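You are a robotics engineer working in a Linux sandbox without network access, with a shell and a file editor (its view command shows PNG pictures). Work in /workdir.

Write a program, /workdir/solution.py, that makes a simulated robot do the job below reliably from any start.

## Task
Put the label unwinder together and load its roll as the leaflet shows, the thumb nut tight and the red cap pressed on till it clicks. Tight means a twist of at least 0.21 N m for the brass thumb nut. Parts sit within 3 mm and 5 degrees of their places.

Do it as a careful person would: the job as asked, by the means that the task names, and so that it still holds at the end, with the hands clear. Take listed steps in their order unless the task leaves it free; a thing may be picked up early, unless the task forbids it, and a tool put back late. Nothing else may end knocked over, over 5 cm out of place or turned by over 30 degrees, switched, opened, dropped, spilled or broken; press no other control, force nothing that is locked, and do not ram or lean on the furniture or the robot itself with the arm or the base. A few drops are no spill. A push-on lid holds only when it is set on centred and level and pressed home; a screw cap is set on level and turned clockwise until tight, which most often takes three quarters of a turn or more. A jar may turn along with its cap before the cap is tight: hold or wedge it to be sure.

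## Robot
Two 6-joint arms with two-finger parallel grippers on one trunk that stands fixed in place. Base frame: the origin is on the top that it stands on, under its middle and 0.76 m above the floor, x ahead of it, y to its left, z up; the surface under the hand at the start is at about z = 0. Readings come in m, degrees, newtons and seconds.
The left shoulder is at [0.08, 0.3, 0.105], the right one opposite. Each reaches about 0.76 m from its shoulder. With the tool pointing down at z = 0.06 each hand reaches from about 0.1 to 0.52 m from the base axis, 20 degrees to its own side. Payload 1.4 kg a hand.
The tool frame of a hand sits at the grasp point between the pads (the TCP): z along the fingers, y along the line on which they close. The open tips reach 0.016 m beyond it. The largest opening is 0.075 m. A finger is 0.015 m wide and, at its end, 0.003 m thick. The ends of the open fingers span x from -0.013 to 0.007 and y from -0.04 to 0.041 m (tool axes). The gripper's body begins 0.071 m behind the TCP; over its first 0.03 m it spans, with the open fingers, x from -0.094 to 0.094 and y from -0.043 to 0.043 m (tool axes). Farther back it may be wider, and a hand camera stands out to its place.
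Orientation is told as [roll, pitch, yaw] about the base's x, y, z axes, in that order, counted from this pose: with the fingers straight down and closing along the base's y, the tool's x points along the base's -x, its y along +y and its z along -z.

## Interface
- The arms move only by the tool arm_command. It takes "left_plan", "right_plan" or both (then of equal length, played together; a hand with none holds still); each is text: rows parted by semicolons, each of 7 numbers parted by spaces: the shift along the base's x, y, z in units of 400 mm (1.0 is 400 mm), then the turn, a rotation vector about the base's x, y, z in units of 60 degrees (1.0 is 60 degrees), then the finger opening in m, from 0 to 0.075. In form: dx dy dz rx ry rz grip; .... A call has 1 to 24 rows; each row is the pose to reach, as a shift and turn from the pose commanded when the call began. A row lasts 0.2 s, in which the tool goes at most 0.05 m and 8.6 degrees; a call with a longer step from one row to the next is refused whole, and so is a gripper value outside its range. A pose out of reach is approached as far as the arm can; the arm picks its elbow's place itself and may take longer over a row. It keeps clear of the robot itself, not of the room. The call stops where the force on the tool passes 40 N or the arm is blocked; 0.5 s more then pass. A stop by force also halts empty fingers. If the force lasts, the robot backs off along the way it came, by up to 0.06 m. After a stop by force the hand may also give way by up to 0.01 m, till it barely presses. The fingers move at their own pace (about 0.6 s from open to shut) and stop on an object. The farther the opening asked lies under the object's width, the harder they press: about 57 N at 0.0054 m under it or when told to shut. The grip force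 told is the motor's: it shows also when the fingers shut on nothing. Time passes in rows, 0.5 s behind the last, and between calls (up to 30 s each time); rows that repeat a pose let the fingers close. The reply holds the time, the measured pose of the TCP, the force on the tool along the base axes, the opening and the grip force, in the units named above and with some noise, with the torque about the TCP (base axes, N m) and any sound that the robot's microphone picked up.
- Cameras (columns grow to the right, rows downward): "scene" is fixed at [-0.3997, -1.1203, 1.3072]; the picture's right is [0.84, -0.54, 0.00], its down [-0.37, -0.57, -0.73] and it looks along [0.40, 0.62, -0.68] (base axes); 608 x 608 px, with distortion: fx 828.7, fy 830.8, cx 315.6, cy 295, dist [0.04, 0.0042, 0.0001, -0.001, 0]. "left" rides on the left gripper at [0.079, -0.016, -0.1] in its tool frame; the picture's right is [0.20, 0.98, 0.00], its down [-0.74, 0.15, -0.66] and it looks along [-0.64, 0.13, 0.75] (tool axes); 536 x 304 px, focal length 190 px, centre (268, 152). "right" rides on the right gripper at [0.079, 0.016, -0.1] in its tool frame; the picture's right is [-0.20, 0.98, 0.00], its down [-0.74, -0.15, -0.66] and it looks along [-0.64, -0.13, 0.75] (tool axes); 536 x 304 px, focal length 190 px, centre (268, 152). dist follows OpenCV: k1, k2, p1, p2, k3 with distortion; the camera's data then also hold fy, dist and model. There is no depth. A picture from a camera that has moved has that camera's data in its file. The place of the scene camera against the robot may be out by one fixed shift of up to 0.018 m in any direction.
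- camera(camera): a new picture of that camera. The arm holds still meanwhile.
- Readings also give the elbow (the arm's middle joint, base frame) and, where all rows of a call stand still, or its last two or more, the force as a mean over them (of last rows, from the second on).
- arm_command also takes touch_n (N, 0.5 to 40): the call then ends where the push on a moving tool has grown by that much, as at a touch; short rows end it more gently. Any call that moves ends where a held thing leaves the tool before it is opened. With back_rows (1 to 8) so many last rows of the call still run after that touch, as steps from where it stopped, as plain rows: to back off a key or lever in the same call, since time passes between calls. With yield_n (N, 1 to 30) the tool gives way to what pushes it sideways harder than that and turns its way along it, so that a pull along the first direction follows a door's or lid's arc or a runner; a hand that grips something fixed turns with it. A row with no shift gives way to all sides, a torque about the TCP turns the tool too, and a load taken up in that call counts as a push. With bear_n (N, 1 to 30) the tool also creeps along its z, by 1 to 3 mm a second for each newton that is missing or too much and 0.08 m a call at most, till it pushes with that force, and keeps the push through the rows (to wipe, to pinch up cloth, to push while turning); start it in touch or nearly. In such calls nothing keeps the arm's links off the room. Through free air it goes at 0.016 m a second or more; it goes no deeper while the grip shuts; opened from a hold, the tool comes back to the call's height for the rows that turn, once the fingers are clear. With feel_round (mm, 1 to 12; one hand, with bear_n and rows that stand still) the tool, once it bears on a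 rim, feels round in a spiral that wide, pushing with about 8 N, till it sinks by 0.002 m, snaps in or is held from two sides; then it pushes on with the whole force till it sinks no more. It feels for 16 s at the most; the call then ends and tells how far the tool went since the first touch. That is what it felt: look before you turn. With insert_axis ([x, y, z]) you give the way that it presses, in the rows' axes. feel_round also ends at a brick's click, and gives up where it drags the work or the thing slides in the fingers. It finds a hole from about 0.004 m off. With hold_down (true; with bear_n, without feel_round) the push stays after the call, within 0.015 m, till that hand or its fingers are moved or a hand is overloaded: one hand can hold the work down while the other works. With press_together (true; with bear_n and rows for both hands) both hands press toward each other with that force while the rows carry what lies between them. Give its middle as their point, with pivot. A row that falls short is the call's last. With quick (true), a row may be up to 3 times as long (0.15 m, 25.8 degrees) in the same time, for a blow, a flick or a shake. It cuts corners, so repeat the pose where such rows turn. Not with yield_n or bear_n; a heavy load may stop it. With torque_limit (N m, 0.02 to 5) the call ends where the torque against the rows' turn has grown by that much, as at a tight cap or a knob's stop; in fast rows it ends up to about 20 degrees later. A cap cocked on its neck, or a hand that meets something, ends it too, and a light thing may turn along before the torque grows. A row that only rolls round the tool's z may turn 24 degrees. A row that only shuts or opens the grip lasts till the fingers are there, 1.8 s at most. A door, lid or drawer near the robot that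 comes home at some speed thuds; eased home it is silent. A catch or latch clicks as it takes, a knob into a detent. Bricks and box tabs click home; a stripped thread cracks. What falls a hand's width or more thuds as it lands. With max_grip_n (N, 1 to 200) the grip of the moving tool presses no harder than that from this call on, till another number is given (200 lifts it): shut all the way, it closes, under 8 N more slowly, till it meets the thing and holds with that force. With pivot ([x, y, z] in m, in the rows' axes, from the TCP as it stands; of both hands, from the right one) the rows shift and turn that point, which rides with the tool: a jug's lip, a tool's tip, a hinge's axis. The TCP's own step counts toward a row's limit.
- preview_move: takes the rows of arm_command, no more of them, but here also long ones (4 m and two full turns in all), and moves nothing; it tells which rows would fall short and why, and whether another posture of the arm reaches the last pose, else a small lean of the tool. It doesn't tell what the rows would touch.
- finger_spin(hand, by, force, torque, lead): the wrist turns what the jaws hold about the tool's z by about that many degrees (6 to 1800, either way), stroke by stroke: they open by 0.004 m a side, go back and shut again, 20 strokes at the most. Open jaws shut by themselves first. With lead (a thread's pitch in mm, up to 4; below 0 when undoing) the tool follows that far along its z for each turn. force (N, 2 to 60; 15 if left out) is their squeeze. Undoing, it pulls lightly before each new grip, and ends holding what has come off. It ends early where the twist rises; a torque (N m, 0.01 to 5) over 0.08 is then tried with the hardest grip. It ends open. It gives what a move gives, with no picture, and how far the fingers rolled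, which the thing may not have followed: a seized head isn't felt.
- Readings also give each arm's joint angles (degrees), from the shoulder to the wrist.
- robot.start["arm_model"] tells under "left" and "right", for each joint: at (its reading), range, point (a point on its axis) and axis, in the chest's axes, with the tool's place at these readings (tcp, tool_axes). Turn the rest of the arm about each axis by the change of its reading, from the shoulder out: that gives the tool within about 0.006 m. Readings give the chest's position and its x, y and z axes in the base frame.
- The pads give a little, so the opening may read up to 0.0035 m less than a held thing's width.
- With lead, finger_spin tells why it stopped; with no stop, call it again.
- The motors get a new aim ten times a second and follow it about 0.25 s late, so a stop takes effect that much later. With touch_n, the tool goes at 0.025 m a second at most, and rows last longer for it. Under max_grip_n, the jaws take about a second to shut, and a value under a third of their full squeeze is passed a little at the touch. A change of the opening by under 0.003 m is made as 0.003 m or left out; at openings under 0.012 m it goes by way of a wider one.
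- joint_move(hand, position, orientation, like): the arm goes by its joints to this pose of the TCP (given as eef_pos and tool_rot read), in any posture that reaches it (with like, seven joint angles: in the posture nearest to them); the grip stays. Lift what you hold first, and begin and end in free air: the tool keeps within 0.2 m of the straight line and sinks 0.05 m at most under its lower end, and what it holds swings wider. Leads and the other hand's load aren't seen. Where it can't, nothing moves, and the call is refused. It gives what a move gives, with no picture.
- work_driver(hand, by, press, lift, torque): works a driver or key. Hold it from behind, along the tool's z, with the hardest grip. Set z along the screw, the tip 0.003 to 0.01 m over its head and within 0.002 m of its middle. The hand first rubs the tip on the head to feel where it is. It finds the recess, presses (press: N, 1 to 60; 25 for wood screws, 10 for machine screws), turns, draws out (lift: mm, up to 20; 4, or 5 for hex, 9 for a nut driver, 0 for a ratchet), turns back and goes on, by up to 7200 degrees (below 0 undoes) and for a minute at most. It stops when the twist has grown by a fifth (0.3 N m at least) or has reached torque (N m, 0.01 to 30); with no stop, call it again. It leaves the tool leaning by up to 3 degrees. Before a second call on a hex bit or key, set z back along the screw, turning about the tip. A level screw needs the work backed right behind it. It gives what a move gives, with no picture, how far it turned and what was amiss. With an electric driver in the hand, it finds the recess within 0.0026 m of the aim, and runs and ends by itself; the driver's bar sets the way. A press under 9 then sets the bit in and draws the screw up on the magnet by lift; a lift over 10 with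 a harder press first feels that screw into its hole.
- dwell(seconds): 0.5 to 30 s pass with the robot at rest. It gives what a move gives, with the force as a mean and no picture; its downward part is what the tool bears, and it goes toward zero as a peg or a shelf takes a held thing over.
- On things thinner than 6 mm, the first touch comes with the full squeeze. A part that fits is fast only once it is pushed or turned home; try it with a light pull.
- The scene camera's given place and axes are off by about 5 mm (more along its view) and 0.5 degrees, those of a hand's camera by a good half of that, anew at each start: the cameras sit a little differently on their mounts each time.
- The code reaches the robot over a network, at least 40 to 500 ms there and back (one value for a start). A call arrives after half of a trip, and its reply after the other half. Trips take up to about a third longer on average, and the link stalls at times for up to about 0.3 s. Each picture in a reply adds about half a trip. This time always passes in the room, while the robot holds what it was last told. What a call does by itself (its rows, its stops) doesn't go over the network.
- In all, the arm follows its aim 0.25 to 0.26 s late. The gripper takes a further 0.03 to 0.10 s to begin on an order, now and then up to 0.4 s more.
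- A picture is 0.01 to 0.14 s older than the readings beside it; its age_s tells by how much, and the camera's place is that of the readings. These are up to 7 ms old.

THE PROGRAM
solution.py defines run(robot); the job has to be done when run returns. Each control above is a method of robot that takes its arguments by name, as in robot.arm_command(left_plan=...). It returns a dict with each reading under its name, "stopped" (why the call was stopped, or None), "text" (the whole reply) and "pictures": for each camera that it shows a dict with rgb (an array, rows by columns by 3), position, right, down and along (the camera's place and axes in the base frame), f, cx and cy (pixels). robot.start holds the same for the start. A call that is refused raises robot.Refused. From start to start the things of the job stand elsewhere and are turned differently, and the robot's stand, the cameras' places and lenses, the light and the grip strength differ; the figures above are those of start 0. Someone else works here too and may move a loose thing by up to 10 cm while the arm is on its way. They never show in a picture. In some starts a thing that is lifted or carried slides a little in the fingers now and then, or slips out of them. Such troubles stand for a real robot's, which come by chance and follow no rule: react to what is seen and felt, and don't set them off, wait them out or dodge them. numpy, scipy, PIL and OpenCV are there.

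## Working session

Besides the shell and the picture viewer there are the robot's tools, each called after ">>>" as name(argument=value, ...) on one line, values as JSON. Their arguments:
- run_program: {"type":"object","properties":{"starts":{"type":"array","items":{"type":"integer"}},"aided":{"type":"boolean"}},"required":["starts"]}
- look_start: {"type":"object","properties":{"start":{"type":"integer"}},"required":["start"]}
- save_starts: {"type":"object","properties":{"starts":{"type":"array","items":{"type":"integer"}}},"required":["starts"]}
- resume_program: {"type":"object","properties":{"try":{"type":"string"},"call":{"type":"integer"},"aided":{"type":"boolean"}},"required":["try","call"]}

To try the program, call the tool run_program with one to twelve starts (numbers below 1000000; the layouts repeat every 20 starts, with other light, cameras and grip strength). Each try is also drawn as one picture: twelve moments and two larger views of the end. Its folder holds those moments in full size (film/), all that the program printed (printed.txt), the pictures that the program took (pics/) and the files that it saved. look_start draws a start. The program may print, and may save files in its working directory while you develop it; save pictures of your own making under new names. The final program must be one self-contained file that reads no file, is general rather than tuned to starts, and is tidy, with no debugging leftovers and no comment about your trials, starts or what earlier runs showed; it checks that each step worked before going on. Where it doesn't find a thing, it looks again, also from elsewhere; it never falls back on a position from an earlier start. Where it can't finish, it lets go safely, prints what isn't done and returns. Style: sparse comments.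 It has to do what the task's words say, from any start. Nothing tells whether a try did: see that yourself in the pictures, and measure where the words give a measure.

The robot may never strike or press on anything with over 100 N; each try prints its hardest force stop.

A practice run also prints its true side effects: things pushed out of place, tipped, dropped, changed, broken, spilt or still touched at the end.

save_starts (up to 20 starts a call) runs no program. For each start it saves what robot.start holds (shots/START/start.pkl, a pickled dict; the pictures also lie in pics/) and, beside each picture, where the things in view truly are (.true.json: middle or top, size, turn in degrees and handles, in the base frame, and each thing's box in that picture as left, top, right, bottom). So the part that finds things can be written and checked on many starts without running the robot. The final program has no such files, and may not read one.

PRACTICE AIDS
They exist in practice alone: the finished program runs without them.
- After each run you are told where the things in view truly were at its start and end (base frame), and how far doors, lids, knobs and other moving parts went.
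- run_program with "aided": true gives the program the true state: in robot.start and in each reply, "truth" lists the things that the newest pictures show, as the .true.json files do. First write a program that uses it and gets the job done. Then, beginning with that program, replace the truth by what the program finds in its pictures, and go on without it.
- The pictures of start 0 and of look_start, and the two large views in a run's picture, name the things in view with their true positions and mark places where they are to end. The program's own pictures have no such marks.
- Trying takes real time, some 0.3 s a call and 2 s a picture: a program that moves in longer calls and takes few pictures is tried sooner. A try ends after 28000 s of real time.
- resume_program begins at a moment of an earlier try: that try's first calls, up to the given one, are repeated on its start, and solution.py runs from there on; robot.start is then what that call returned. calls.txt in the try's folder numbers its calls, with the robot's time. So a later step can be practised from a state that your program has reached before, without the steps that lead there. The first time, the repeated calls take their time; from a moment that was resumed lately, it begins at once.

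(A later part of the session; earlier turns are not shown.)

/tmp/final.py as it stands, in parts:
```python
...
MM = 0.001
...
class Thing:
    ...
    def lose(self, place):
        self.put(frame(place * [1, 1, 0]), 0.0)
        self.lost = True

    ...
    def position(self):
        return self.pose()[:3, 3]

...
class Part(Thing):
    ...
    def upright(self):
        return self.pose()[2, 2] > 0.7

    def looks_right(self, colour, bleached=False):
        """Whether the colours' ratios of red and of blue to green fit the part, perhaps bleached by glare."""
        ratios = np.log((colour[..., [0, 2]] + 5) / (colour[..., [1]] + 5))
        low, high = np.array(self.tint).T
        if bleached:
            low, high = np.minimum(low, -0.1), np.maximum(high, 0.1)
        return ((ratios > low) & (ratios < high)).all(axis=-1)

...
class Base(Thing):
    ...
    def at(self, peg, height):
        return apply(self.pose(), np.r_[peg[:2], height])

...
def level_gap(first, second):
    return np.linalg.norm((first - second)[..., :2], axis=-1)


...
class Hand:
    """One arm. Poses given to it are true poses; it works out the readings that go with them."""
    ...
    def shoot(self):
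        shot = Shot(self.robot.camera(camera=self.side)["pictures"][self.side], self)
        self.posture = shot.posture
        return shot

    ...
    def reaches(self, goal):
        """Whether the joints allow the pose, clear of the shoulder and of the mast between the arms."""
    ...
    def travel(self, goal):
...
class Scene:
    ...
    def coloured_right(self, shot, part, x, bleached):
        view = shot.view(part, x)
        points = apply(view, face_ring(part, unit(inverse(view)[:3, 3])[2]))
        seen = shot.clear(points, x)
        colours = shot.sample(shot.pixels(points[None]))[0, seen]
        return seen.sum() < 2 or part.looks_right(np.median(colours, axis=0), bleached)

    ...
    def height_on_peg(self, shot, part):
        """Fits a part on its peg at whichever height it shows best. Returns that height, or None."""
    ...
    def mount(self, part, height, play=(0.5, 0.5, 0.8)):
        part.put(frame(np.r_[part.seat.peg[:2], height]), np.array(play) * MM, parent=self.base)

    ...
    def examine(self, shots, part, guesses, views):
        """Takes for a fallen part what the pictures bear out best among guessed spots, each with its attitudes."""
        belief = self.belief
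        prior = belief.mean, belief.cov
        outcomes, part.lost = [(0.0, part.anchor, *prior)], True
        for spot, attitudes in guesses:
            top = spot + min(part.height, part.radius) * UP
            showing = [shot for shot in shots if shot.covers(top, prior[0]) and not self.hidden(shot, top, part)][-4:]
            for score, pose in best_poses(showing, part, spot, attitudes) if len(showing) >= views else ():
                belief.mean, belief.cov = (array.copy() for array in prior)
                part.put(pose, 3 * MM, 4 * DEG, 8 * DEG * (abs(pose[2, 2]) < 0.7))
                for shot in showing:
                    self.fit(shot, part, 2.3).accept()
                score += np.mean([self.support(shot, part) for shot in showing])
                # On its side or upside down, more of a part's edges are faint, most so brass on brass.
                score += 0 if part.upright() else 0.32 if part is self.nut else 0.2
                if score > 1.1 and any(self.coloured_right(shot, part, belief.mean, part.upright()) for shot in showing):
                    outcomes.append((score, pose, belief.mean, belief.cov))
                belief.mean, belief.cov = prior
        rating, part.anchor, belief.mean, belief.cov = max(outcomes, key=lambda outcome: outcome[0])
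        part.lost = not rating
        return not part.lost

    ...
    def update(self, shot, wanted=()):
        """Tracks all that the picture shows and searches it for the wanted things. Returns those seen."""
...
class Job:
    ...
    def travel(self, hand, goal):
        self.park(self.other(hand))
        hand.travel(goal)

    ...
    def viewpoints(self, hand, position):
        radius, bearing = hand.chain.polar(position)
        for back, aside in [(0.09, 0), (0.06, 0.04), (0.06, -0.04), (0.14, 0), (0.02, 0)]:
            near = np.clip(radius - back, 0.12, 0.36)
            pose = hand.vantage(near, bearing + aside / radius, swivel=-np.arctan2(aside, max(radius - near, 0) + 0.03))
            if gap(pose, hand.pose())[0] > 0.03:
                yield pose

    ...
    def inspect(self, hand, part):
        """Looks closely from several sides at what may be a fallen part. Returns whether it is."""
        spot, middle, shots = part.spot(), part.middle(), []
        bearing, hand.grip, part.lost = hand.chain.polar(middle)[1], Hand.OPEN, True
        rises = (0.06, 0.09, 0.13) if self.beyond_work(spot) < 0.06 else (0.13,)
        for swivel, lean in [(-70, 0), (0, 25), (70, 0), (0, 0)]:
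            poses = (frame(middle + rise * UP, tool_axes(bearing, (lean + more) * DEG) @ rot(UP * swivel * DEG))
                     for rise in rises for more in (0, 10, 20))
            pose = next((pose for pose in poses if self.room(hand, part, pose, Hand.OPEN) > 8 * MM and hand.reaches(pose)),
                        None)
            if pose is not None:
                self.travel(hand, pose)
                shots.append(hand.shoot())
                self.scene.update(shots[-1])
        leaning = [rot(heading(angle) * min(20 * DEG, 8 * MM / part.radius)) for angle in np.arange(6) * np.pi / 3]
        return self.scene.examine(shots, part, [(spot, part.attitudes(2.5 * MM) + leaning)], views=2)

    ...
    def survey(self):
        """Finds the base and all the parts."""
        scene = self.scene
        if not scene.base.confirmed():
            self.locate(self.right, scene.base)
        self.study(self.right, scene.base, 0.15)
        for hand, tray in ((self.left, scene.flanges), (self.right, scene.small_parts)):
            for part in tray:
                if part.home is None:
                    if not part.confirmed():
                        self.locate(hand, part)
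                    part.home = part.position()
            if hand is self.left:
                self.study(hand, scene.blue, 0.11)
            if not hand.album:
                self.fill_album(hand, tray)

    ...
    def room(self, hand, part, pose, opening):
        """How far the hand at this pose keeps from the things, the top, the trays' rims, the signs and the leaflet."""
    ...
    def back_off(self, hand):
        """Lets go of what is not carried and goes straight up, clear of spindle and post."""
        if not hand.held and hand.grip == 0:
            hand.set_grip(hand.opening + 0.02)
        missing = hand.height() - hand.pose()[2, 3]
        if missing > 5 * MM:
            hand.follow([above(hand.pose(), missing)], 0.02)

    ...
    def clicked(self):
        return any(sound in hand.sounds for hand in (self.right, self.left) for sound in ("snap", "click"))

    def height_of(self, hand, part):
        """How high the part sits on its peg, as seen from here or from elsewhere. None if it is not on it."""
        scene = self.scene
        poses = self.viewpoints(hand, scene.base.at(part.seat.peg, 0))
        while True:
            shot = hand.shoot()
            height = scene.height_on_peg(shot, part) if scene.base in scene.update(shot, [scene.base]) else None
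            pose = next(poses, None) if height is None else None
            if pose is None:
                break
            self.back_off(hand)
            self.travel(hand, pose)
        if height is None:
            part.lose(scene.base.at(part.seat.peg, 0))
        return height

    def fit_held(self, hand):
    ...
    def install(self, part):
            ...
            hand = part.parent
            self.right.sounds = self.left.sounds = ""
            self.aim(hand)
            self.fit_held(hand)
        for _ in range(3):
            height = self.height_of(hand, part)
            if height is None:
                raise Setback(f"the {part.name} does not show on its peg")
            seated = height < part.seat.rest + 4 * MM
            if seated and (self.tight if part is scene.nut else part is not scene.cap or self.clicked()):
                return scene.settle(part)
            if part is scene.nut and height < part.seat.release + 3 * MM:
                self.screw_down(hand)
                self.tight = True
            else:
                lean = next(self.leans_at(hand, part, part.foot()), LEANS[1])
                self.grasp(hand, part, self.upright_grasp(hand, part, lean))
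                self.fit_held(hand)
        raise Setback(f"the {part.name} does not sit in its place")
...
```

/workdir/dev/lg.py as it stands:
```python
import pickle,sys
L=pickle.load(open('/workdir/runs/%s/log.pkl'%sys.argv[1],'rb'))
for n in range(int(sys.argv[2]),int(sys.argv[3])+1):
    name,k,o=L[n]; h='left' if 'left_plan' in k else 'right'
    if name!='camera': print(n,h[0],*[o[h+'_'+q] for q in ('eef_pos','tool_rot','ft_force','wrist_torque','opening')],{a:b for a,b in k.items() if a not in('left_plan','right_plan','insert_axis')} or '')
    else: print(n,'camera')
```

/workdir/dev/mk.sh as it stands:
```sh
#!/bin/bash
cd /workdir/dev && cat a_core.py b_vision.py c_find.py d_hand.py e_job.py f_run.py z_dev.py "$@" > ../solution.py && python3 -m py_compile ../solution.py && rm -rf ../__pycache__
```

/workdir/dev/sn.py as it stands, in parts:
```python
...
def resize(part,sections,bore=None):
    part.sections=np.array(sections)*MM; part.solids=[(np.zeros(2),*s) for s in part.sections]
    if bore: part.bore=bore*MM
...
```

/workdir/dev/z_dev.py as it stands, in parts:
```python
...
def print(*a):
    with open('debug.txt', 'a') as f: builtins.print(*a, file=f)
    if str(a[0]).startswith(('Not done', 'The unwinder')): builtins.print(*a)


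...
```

View /workdir/start0/pics/000_scene.png

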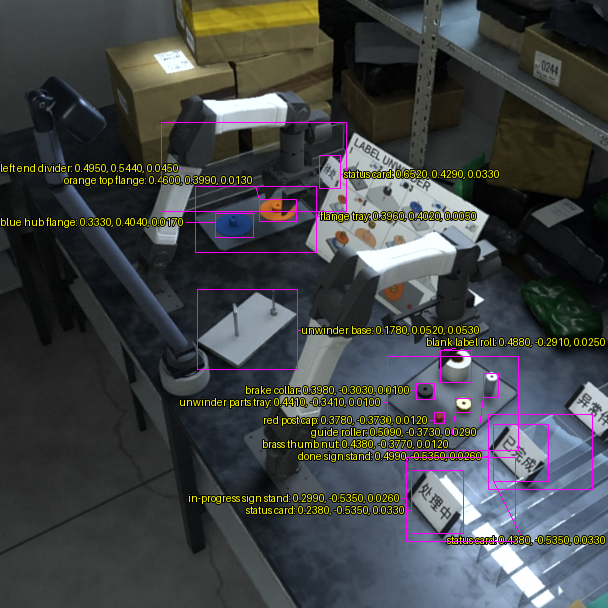

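```bash
cd /workdir; ls runs/031_start76 | head -20; ls runs/031_start76 | grep -v fit_; grep -n "red cap" runs/031_start76/debug.txt | tail -25 | cut -c1-220; grep -h "height red cap" runs/03[01]_*/debug.txt runs/028_*/debug.txt | awk '{print $NF}' | sort -n | tr '\n' ' '
```

```text
calls.txt
debug.txt
film.png
fit_023_base.jpg
fit_025_base.jpg
fit_077_collar.jpg
fit_079_collar.jpg
fit_082_collar.jpg
fit_084_collar.jpg
fit_086_collar.jpg
fit_088_collar.jpg
fit_090_collar.jpg
fit_103_collar.jpg
fit_106_collar.jpg
fit_112_collar.jpg
fit_114_collar.jpg
fit_116_collar.jpg
fit_118_collar.jpg
fit_120_collar.jpg
fit_124_flange.jpg
calls.txt
debug.txt
film.png
log.pkl
printed.txt
solution.py
state_hub.pkl
state_thumb.pkl
208:#175 track red cap OK sup 0.95 sh 1.00 su 0.3 re 2.5 [ 373.3 -434.4    5.5] true None None
290:#254 track red cap OK sup 0.97 sh 1.00 su 1.0 re 2.5 [ 373.6 -434.6    5.1] true None None
294:#256 track red cap OK sup 0.94 sh 1.00 su 0.9 re 2.5 [ 373.6 -434.6    5.1] true None None
297:#258 track red cap OK sup 0.95 sh 1.00 su 0.8 re 2.5 [ 373.6 -434.6    5.1] true None None
300:#266 track red cap OK sup 0.95 sh 1.00 su 1.4 re 2.5 [ 373.5 -434.5    5.2] true None None
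417:#430 track red cap OK sup 0.91 sh 1.00 su 0.3 re 2.5 [ 373.7 -434.6    5.3] true None None
451:#470 track red cap OK sup 0.98 sh 1.00 su 2.8 re 2.5 [ 373.6 -434.9    5.3] true None None
452:#470 plan red cap ('right', 0)
453:#472 track red cap OK sup 0.95 sh 1.00 su 1.8 re 2.5 [ 373.6 -434.8    5.3] true None None
454:#475 track red cap OK sup 0.88 sh 1.00 su 1.7 re 2.5 [ 373.6 -434.8    5.3] true None None
455:#481 track red cap OK sup 0.91 sh 1.00 su 2.2 re 2.5 [ 373.6 -434.8    5.4] true None None
458:#483 track red cap OK sup 0.87 sh 0.88 su 1.1 re 0.0 [ 373.8 -433.9    7.1] true None None inhand [-1.2 -0.1 16.1] [-0.1  0. ]
459:#483 held red cap [-1.2 -0.1 16.1] dx [-0.3 -0.1  1.5] [-0.1  0.   0. ] op 0.0171 26.1 F [ 0.8 -0.8  0.5]
460:#485 track red cap OK sup 0.91 sh 0.88 su 0.5 re 0.0 [ 373.  -433.2   62.8] true None None inhand [-0.9 -0.1 15.9] [-0.1  0.1]
461:#485 held red cap [-0.9 -0.1 15.9] dx [-0.5 -0.1  1.8] [-0.1  0.1 -0. ] op 0.0171 26.0 F [ 0.2 -0.9  0. ]
464:#488 track red cap OK sup 0.84 sh 0.90 su 0.8 re 0.0 [ 365.8 -113.1  113.7] true None None inhand [-0.7 -0.1 15.9] [-0.1  0.2]
465:#488 aim red cap [ 0.6 -2.5 26.7] tilt [0.1 0.1] F [0.3 0.3 0.5] op 0.0171
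468:#490 track red cap OK sup 0.88 sh 0.90 su 0.4 re 0.0 [ 366.  -110.4   99.7] true None None inhand [-0.7 -0.1 15.9] [-0.1  0.3]
469:#490 aim red cap [ 0.8  0.2 12.7] tilt [0.3 0.2] F [ 1.1 -0.6  0.4] op 0.0171
472:#492 track red cap OK sup 0.87 sh 0.90 su 0.3 re 0.0 [ 365.  -111.1   89.6] true None None inhand [-0.6 -0.1 15.8] [-0.1  0.4]
473:#492 aim red cap [-0.2 -0.5  2.6] tilt [0.4 0.3] F [1.3 0.4 0.3] op 0.0171
474:#494 track red cap OK sup 0.86 sh 0.90 su 0.3 re 0.0 [ 364.3 -111.    81.8] true None None inhand [-0.5 -0.1 15.7] [-0.1  0.4]
475:#494 low red cap [-0.9 -0.4 -0.2] tilt [0.7 0.2] F [1.6 1.  0.2] op 0.0171
483:#502 peg red cap OK sup 0.88 sh 1.00 su 4.3 re 2.0 [ 363.5 -110.8   81.9] true None None
484:#502 height red cap 81.92
77.81 77.83 77.84 77.87 77.87 77.87 77.92 77.95 77.99 78.06 78.08 78.14 78.19 78.21 78.29 78.34 78.34 78.36 78.42 78.47 78.48 78.54 78.55 78.57 78.59 78.62 78.62 78.63 78.65 78.8 78.81 78.81 78.96 78.99 79.18 81.92 
```

```bash
cd /workdir; sed -n 474,490p runs/031_start76/debug.txt | cut -c1-260; python3 - <<'EOF'
import cv2,glob,numpy as np
a=cv2.imread('/workdir/runs/031_start76/fit_502_cap.jpg')
f=sorted(glob.glob('/workdir/runs/031_start75/fit_*_cap.jpg'))[-1]
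b=cv2.imread(f)
print(a.shape,f)
cv2.imwrite('/tmp/pic.png',np.hstack([cv2.resize(x[300:800,550:1100],None,fx=1.3,fy=1.3) for x in (a,b)]))
EOF
```

```text
#494 track red cap OK sup 0.86 sh 0.90 su 0.3 re 0.0 [ 364.3 -111.    81.8] true None None inhand [-0.5 -0.1 15.7] [-0.1  0.4]
#494 low red cap [-0.9 -0.4 -0.2] tilt [0.7 0.2] F [1.6 1.  0.2] op 0.0171
#495 arm_command {'max_grip_n': 48} t 845.1 F [0.6, -0.9, -0.2] M [0.02, 0.01, -0.04] op 0.0168 48.1 STOP None []
#496 arm_command {'bear_n': 10, 'insert_axis': [0.043, 0.028, -0.999]} t 848.3 F [1.8, 1.3, 9.2] M [-0.01, 0.02, 0.0] op 0.0168 47.9 STOP None []
#497 arm_command {'bear_n': 16, 'insert_axis': [0.044, 0.027, -0.999]} t 851.5 F [2.0, 1.1, 15.3] M [-0.03, 0.1, 0.0] op 0.0168 47.8 STOP None []
#498 arm_command {'bear_n': 22, 'insert_axis': [0.045, 0.025, -0.999]} t 854.6 F [0.5, 0.5, 19.9] M [-0.1, 0.18, 0.02] op 0.0168 47.8 STOP None ['heard: snap']
#499 arm_command {'bear_n': 1, 'insert_axis': [0.046, 0.024, -0.999]} t 859.4 F [-1.8, -1.3, 3.6] M [-0.06, 0.02, 0.01] op 0.0168 47.6 STOP None []
#502 track base OK sup 0.99 sh 0.49 su 1.4 re 2.5 [332.2 -46.9   0. ] true None None
#502 track orange top flange OK sup 0.79 sh 0.76 su 2.0 re 77.0 [307.4 -21.5  71.3] true None None
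#502 peg red cap OK sup 0.88 sh 1.00 su 4.3 re 2.0 [ 363.5 -110.8   81.9] true None None
#502 height red cap 81.92
CHECKPOINT red 502
The unwinder is assembled.
cpu 101.374982503
(912, 1608, 3) /workdir/runs/031_start75/fit_448_cap.jpg
```

View /tmp/pic.png

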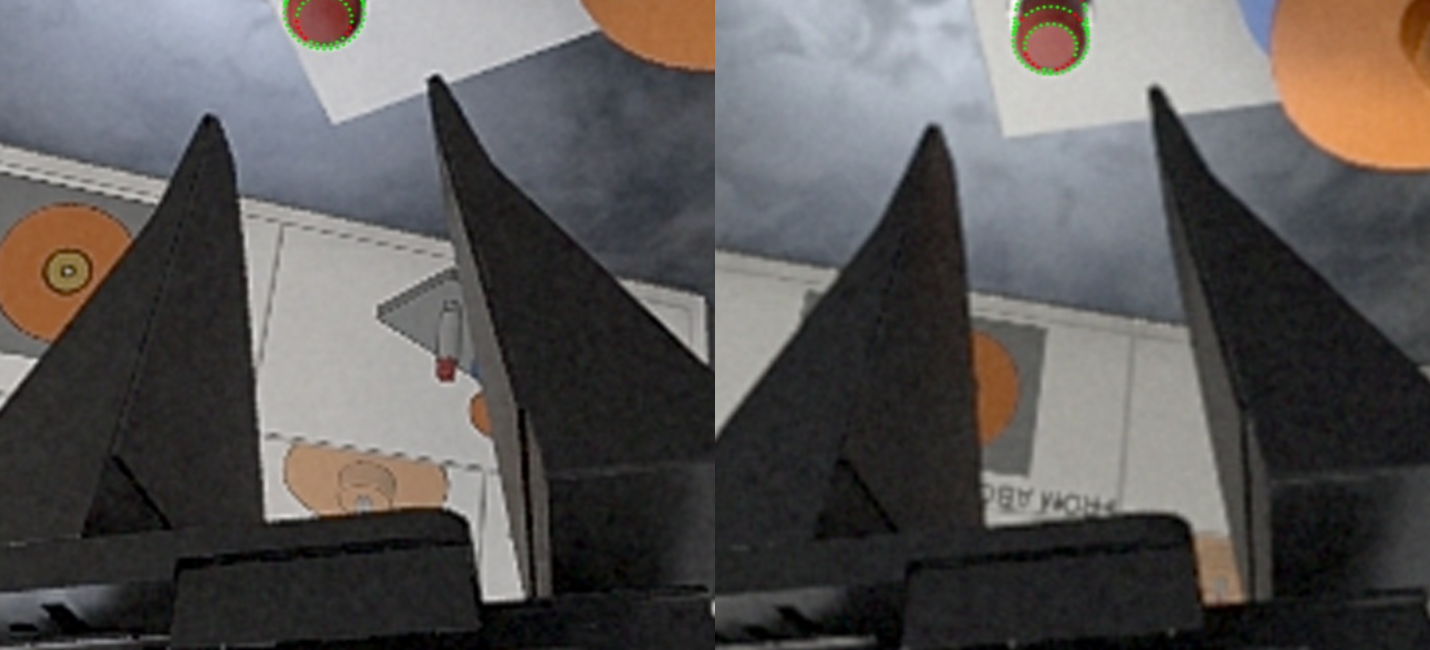

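```bash
cd /workdir; for p in "brake collar" "blue hub flange" "label roll" "orange top flange" "thumb nut" "guide roller"; do echo "$p:"; grep -h "height $p" runs/03[01]_*/debug.txt | awk '{printf "%.0f\n", $NF}' | sort -n | uniq -c | tr '\n' ';'; echo; done; grep -H Setback runs/03[01]_*/debug.txt | cut -c1-150; for s in 030_start61 030_start68 031_start74 031_start76 031_start77; do echo == $s; grep -n "blue hub flange" runs/$s/debug.txt | grep -B2 -A3 Setback | cut -c1-140; done
```

```text
brake collar:
     21 14;      3 15;
blue hub flange:
      2 25;     22 26;
label roll:
     12 29;     12 30;
orange top flange:
     20 71;      4 72;
thumb nut:
     11 88;     13 89;      4 96;     11 97;      9 98;
guide roller:
      7 26;     15 27;      1 28;
runs/030_start60/debug.txt:Setback: the guide roller did not go on.
runs/030_start60/debug.txt:Setback: the guide roller slipped out of the fingers.
runs/030_start61/debug.txt:Setback: the blue hub flange is not where it was.
runs/030_start64/debug.txt:Setback: the base is not where it was.
runs/030_start66/debug.txt:Setback: the guide roller is not where it was.
runs/030_start66/debug.txt:Setback: the guide roller is not where it was.
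runs/030_start66/debug.txt:Setback: the guide roller is not where it was.
runs/030_start66/debug.txt:Setback: the guide roller is not where it was.
runs/030_start66/debug.txt:Setback: the guide roller is not where it was.
runs/030_start66/debug.txt:Setback: the guide roller is not where it was.
runs/030_start66/debug.txt:Setback: the guide roller is not where it was.
runs/030_start66/debug.txt:Setback: the guide roller is not where it was.
runs/030_start66/debug.txt:Setback: the guide roller is not where it was.
runs/030_start66/debug.txt:Setback: the guide roller is not where it was.
runs/030_start66/debug.txt:Setback: the guide roller is not where it was.
runs/030_start66/debug.txt:Setback: the guide roller is not where it was.
runs/030_start68/debug.txt:Setback: the blue hub flange is not where it was.
runs/030_start70/debug.txt:Setback: the orange top flange is not where it was.
runs/031_start72/debug.txt:Setback: the brake collar is not where it was.
runs/031_start74/debug.txt:Setback: the blue hub flange is not where it was.
runs/031_start76/debug.txt:Setback: the blue hub flange is not where it was.
runs/031_start77/debug.txt:Setback: the blue hub flange is not where it was.
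runs/031_start79/debug.txt:Setback: the orange top flange slipped out of the fingers.
runs/031_start82/debug.txt:Setback: the orange top flange is not where it was.
== 030_start61
142:#109 plan blue hub flange ('left', 0)
153:#121 track blue hub flange FAIL sup 0.07 sh 0.99 su 0.3 re 2.5 [302.  360.3   4.6] true None None
155:Setback: the blue hub flange is not where it was.
156:#124 cand blue hub flange 0.64 [0.331 0.346 0.004] [0. 0. 1.]
157:#124 cand blue hub flange 0.24 [0.517 0.084 0.004] [0. 0. 1.]
158:#124 cand blue hub flange 0.24 [0.497 0.17  0.004] [0. 0. 1.]
== 030_start68
145:#119 track blue hub flange OK sup 0.91 sh 0.99 su 1.0 re 2.5 [291.4 373.5   4.3] true None None
146:#121 track blue hub flange FAIL sup 0.22 sh 0.94 su 1.0 re 2.5 [291.4 373.5   4.3] true None None
147:Setback: the blue hub flange is not where it was.
149:#125 cand blue hub flange 0.69 [0.319 0.383 0.004] [0. 0. 1.]
150:#125 cand blue hub flange 0.26 [0.519 0.17  0.004] [0. 0. 1.]
151:#125 cand blue hub flange 0.23 [0.556 0.107 0.004] [0. 0. 1.]
== 031_start74
155:#125 cand blue hub flange 0.22 [0.635 0.242 0.004] [0. 0. 1.]
156:#125 track blue hub flange FAIL sup 0.09 sh 1.00 su 3.5 re 2.5 [296.4 382.    3.9] true None None
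157:Setback: the blue hub flange is not where it was.
158:#128 cand blue hub flange 0.72 [0.316 0.357 0.004] [0. 0. 1.]
159:#128 cand blue hub flange 0.31 [0.44  0.134 0.004] [0. 0. 1.]
160:#128 cand blue hub flange 0.24 [0.489 0.088 0.004] [0. 0. 1.]
== 031_start76
149:#124 cand blue hub flange 0.2 [0.421 0.05  0.004] [0. 0. 1.]
150:#124 track blue hub flange FAIL sup 0.08 sh 0.96 su 1.9 re 2.5 [292.3 261.1   4.9] true None None
152:Setback: the blue hub flange is not where it was.
153:#127 cand blue hub flange 0.74 [0.318 0.244 0.004] [0. 0. 1.]
154:#127 cand blue hub flange 0.31 [ 0.294 -0.008  0.014] [0. 0. 1.]
155:#127 cand blue hub flange 0.23 [0.224 0.553 0.004] [0. 0. 1.]
== 031_start77
148:#122 cand blue hub flange 0.22 [0.304 0.077 0.004] [0. 0. 1.]
149:#122 track blue hub flange FAIL sup 0.13 sh 1.00 su 0.6 re 2.5 [269.2 276.8   4.6] true None None
151:Setback: the blue hub flange is not where it was.
152:#125 cand blue hub flange 0.67 [0.296 0.263 0.004] [0. 0. 1.]
153:#125 cand blue hub flange 0.23 [0.556 0.302 0.004] [0. 0. 1.]
154:#125 cand blue hub flange 0.22 [0.398 0.035 0.004] [0. 0. 1.]
```

```bash
cd /workdir/dev; python3 lg.py 031_start74 120 126 | cut -c1-230; python3 lg.py 030_start68 116 122 | cut -c1-230; grep -n "blue hub flange" ../runs/031_start74/debug.txt | sed -n 1,24p | cut -c1-120
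```

```text
120 l [0.1684, 0.0702, 0.1551] [2.5, -27.4, -68.0] [0.9, -1.5, 1.1] [0.01, -0.01, -0.07] 0.0749 
121 camera
122 l [0.1961, 0.0201, 0.1566] [2.4, -5.3, -68.0] [-0.5, 3.0, -1.3] [-0.08, -0.03, 0.0] 0.0749 
123 camera
124 l [0.2808, 0.3884, 0.0872] [4.0, -9.2, 15.9] [1.7, 0.6, 0.6] [-0.01, 0.06, 0.01] 0.046 
125 camera
126 l [0.2806, 0.3887, 0.1471] [4.0, -8.8, 16.0] [-1.4, -0.3, -1.8] [0.02, -0.03, 0.0] 0.046 
116 l [0.1928, 0.0752, 0.1501] [-1.1, -5.3, -58.0] [-1.5, 2.2, -1.5] [-0.05, 0.01, 0.01] 0.075 
117 camera
118 l [0.2949, 0.3708, 0.0853] [0.4, 0.0, 19.4] [-0.4, -0.5, 1.0] [-0.06, 0.02, 0.01] 0.046 
119 camera
120 l [0.294, 0.3707, 0.0493] [0.3, 0.3, 19.4] [-0.2, 0.1, 0.3] [-0.04, 0.0, -0.04] 0.046 
121 camera
122 l [0.2938, 0.3711, 0.144] [0.2, 0.7, 19.3] [-2.1, -0.7, -2.0] [0.01, 0.0, -0.03] 0.046 
11:#19 cand blue hub flange 0.77 [0.299 0.385 0.004] [0. 0. 1.]
12:#19 cand blue hub flange 0.32 [ 0.28  -0.221  0.004] [0. 0. 1.]
13:#19 cand blue hub flange 0.27 [0.445 0.142 0.004] [0. 0. 1.]
14:#19 adopt blue hub flange OK sup 0.96 sh 1.00 su 1.0 re 3.0 [299.3 382.7   3.5] true None None
19:#21 track blue hub flange OK sup 0.95 sh 1.00 su 2.6 re 5.6 [297.7 380.7   2.5] true None None
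20:#23 track blue hub flange OK sup 0.92 sh 0.86 su 2.3 re 3.3 [298.5 379.4   2.7] true None None
22:#25 track blue hub flange OK sup 0.96 sh 1.00 su 2.3 re 2.7 [298.1 379.3   2.8] true None None
24:#27 track blue hub flange OK sup 0.95 sh 1.00 su 1.4 re 4.8 [297.8 379.7   2.9] true None None
26:#29 track blue hub flange OK sup 0.96 sh 1.00 su 1.8 re 2.7 [297.9 379.6   2.8] true None None
28:#31 track blue hub flange OK sup 0.96 sh 1.00 su 2.6 re 2.5 [297.8 379.8   2.7] true None None
30:#33 track blue hub flange OK sup 0.93 sh 0.85 su 3.3 re 2.5 [298.  379.4   2.7] true None None
32:#36 track blue hub flange OK sup 0.91 sh 0.86 su 2.6 re 2.5 [298.1 379.8   2.7] true None None
34:#38 track blue hub flange OK sup 0.90 sh 1.00 su 1.0 re 2.5 [298.1 379.8   2.9] true None None
36:#40 track blue hub flange OK sup 0.97 sh 1.00 su 0.7 re 2.5 [298.4 379.5   2.8] true None None
39:#42 track blue hub flange OK sup 0.93 sh 1.00 su 1.9 re 2.5 [298.2 379.6   3.6] true None None
141:#113 track blue hub flange OK sup 0.95 sh 1.00 su 0.5 re 2.5 [296.8 381.9   3.7] true None None
142:#113 plan blue hub flange ('left', 10)
153:#125 cand blue hub flange 0.77 [0.316 0.356 0.004] [0. 0. 1.]
154:#125 cand blue hub flange 0.26 [0.55  0.213 0.004] [0. 0. 1.]
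155:#125 cand blue hub flange 0.22 [0.635 0.242 0.004] [0. 0. 1.]
156:#125 track blue hub flange FAIL sup 0.09 sh 1.00 su 3.5 re 2.5 [296.4 382.    3.9] true None None
157:Setback: the blue hub flange is not where it was.
158:#128 cand blue hub flange 0.72 [0.316 0.357 0.004] [0. 0. 1.]
159:#128 cand blue hub flange 0.31 [0.44  0.134 0.004] [0. 0. 1.]
```

```bash
cd /workdir/dev; cat ed.py; python3 - <<'EOF'
def sub(f, old, new):
    t = open(f).read(); assert t.count(old) == 1, (f, t.count(old), old); open(f, 'w').write(t.replace(old, new))
sub('f_run.py', '''        """How high the part sits on its peg, as seen from here or from elsewhere. None if it is not on it."""
        scene = self.scene
        poses = self.viewpoints(hand, scene.base.at(part.seat.peg, 0))
        while True:
            shot = hand.shoot()
            height = scene.height_on_peg(shot, part) if scene.base in scene.update(shot, [scene.base]) else None
            pose = next(poses, None) if height is None else None
            if pose is None:
                break
            self.back_off(hand)
            self.travel(hand, pose)
        if height is None:
            part.lose(scene.base.at(part.seat.peg, 0))
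        return height
''', '''        """How high the part sits on its peg, or None. Unless it shows in its place, it is looked at again."""
        scene, heights = self.scene, []
        poses = self.viewpoints(hand, scene.base.at(part.seat.peg, 0))
        while True:
            shot = hand.shoot()
            height = scene.height_on_peg(shot, part) if scene.base in scene.update(shot, [scene.base]) else None
            if height is not None:
                heights.append(height)
            pose = None if len(heights) > 1 or any(map(part.seated_at, heights)) else next(poses, None)
            if pose is None:
                break
            self.back_off(hand)
            self.travel(hand, pose)
        if not heights:
            part.lose(scene.base.at(part.seat.peg, 0))
            return None
        scene.mount(part, min(heights))
        return min(heights)
''')
sub('f_run.py', '''            seated = height < part.seat.rest + 4 * MM
            if seated and (self.tight if part is scene.nut else part is not scene.cap or self.clicked()):
''', '''            fastened = self.tight if part is scene.nut else part is not scene.cap or self.clicked()
            if part.seated_at(height) and fastened:
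''')
sub('b_vision.py', '''    def looks_right(self''', '''    def seated_at(self, height):
        return height < self.seat.rest + 3 * MM

    def looks_right(self''')
sub('f_run.py', '''        scene = self.scene
        if part.lost and part.taken_from is not None and level_gap(part.position(), scene.base.at(part.seat.peg, 0)) < 0.03:
''', '''        scene, dropped = self.scene, part.lost and part.taken_from is not None
        if dropped and level_gap(part.position(), scene.base.at(part.seat.peg, 0)) < 0.03:
''')
sub('f_run.py', '''            pose = next((pose for pose in poses if self.room(hand, part, pose, Hand.OPEN) > 8 * MM and hand.reaches(pose)),
                        None)
''', '''            roomy = (pose for pose in poses if self.room(hand, part, pose, Hand.OPEN) > 8 * MM)
            pose = next(filter(hand.reaches, roomy), None)
''')
sub('f_run.py', '''        scene = self.scene
        spots = np.array([[x, middle + y, 0] for x in np.arange(0.16, 0.33, 0.02) for y in np.arange(-0.12, 0.11, 0.02)])
''', '''        scene = self.scene
        spots = np.array(list(product(np.arange(0.16, 0.33, 0.02), middle + np.arange(-0.12, 0.11, 0.02), [0.0])))
''')
sub('e_job.py', '''                if score > 1.1 and any(self.coloured_right(shot, part, belief.mean, part.upright()) for shot in showing):
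''', '''                colours_fit = (self.coloured_right(shot, part, belief.mean, part.upright()) for shot in showing)
                if score > 1.1 and any(colours_fit):
''')
EOF
python3 mkfinal.py /tmp/final.py; ./mk.sh x0.py; cp ../solution.py /tmp/sol032.py; df -h /workdir | tail -1
```

```text
def sub(path, old, new, count=1):
    s=open(path).read()
    assert s.count(old)>=1, (path, old)
    assert count!=1 or s.count(old)==1, (path, old, s.count(old))
    open(path,'w').write(s.replace(old,new))
def cut(path, start, end, new):
    s=open(path).read()
    assert s.count(start)==1, (path, start, s.count(start))
    i=s.index(start); j=s.index(end,i) if end else len(s)
    open(path,'w').write(s[:i]+new+s[j:])
undefined set()
1894 lines
/dev/vda        252G  6.7G   75G   9% /
```

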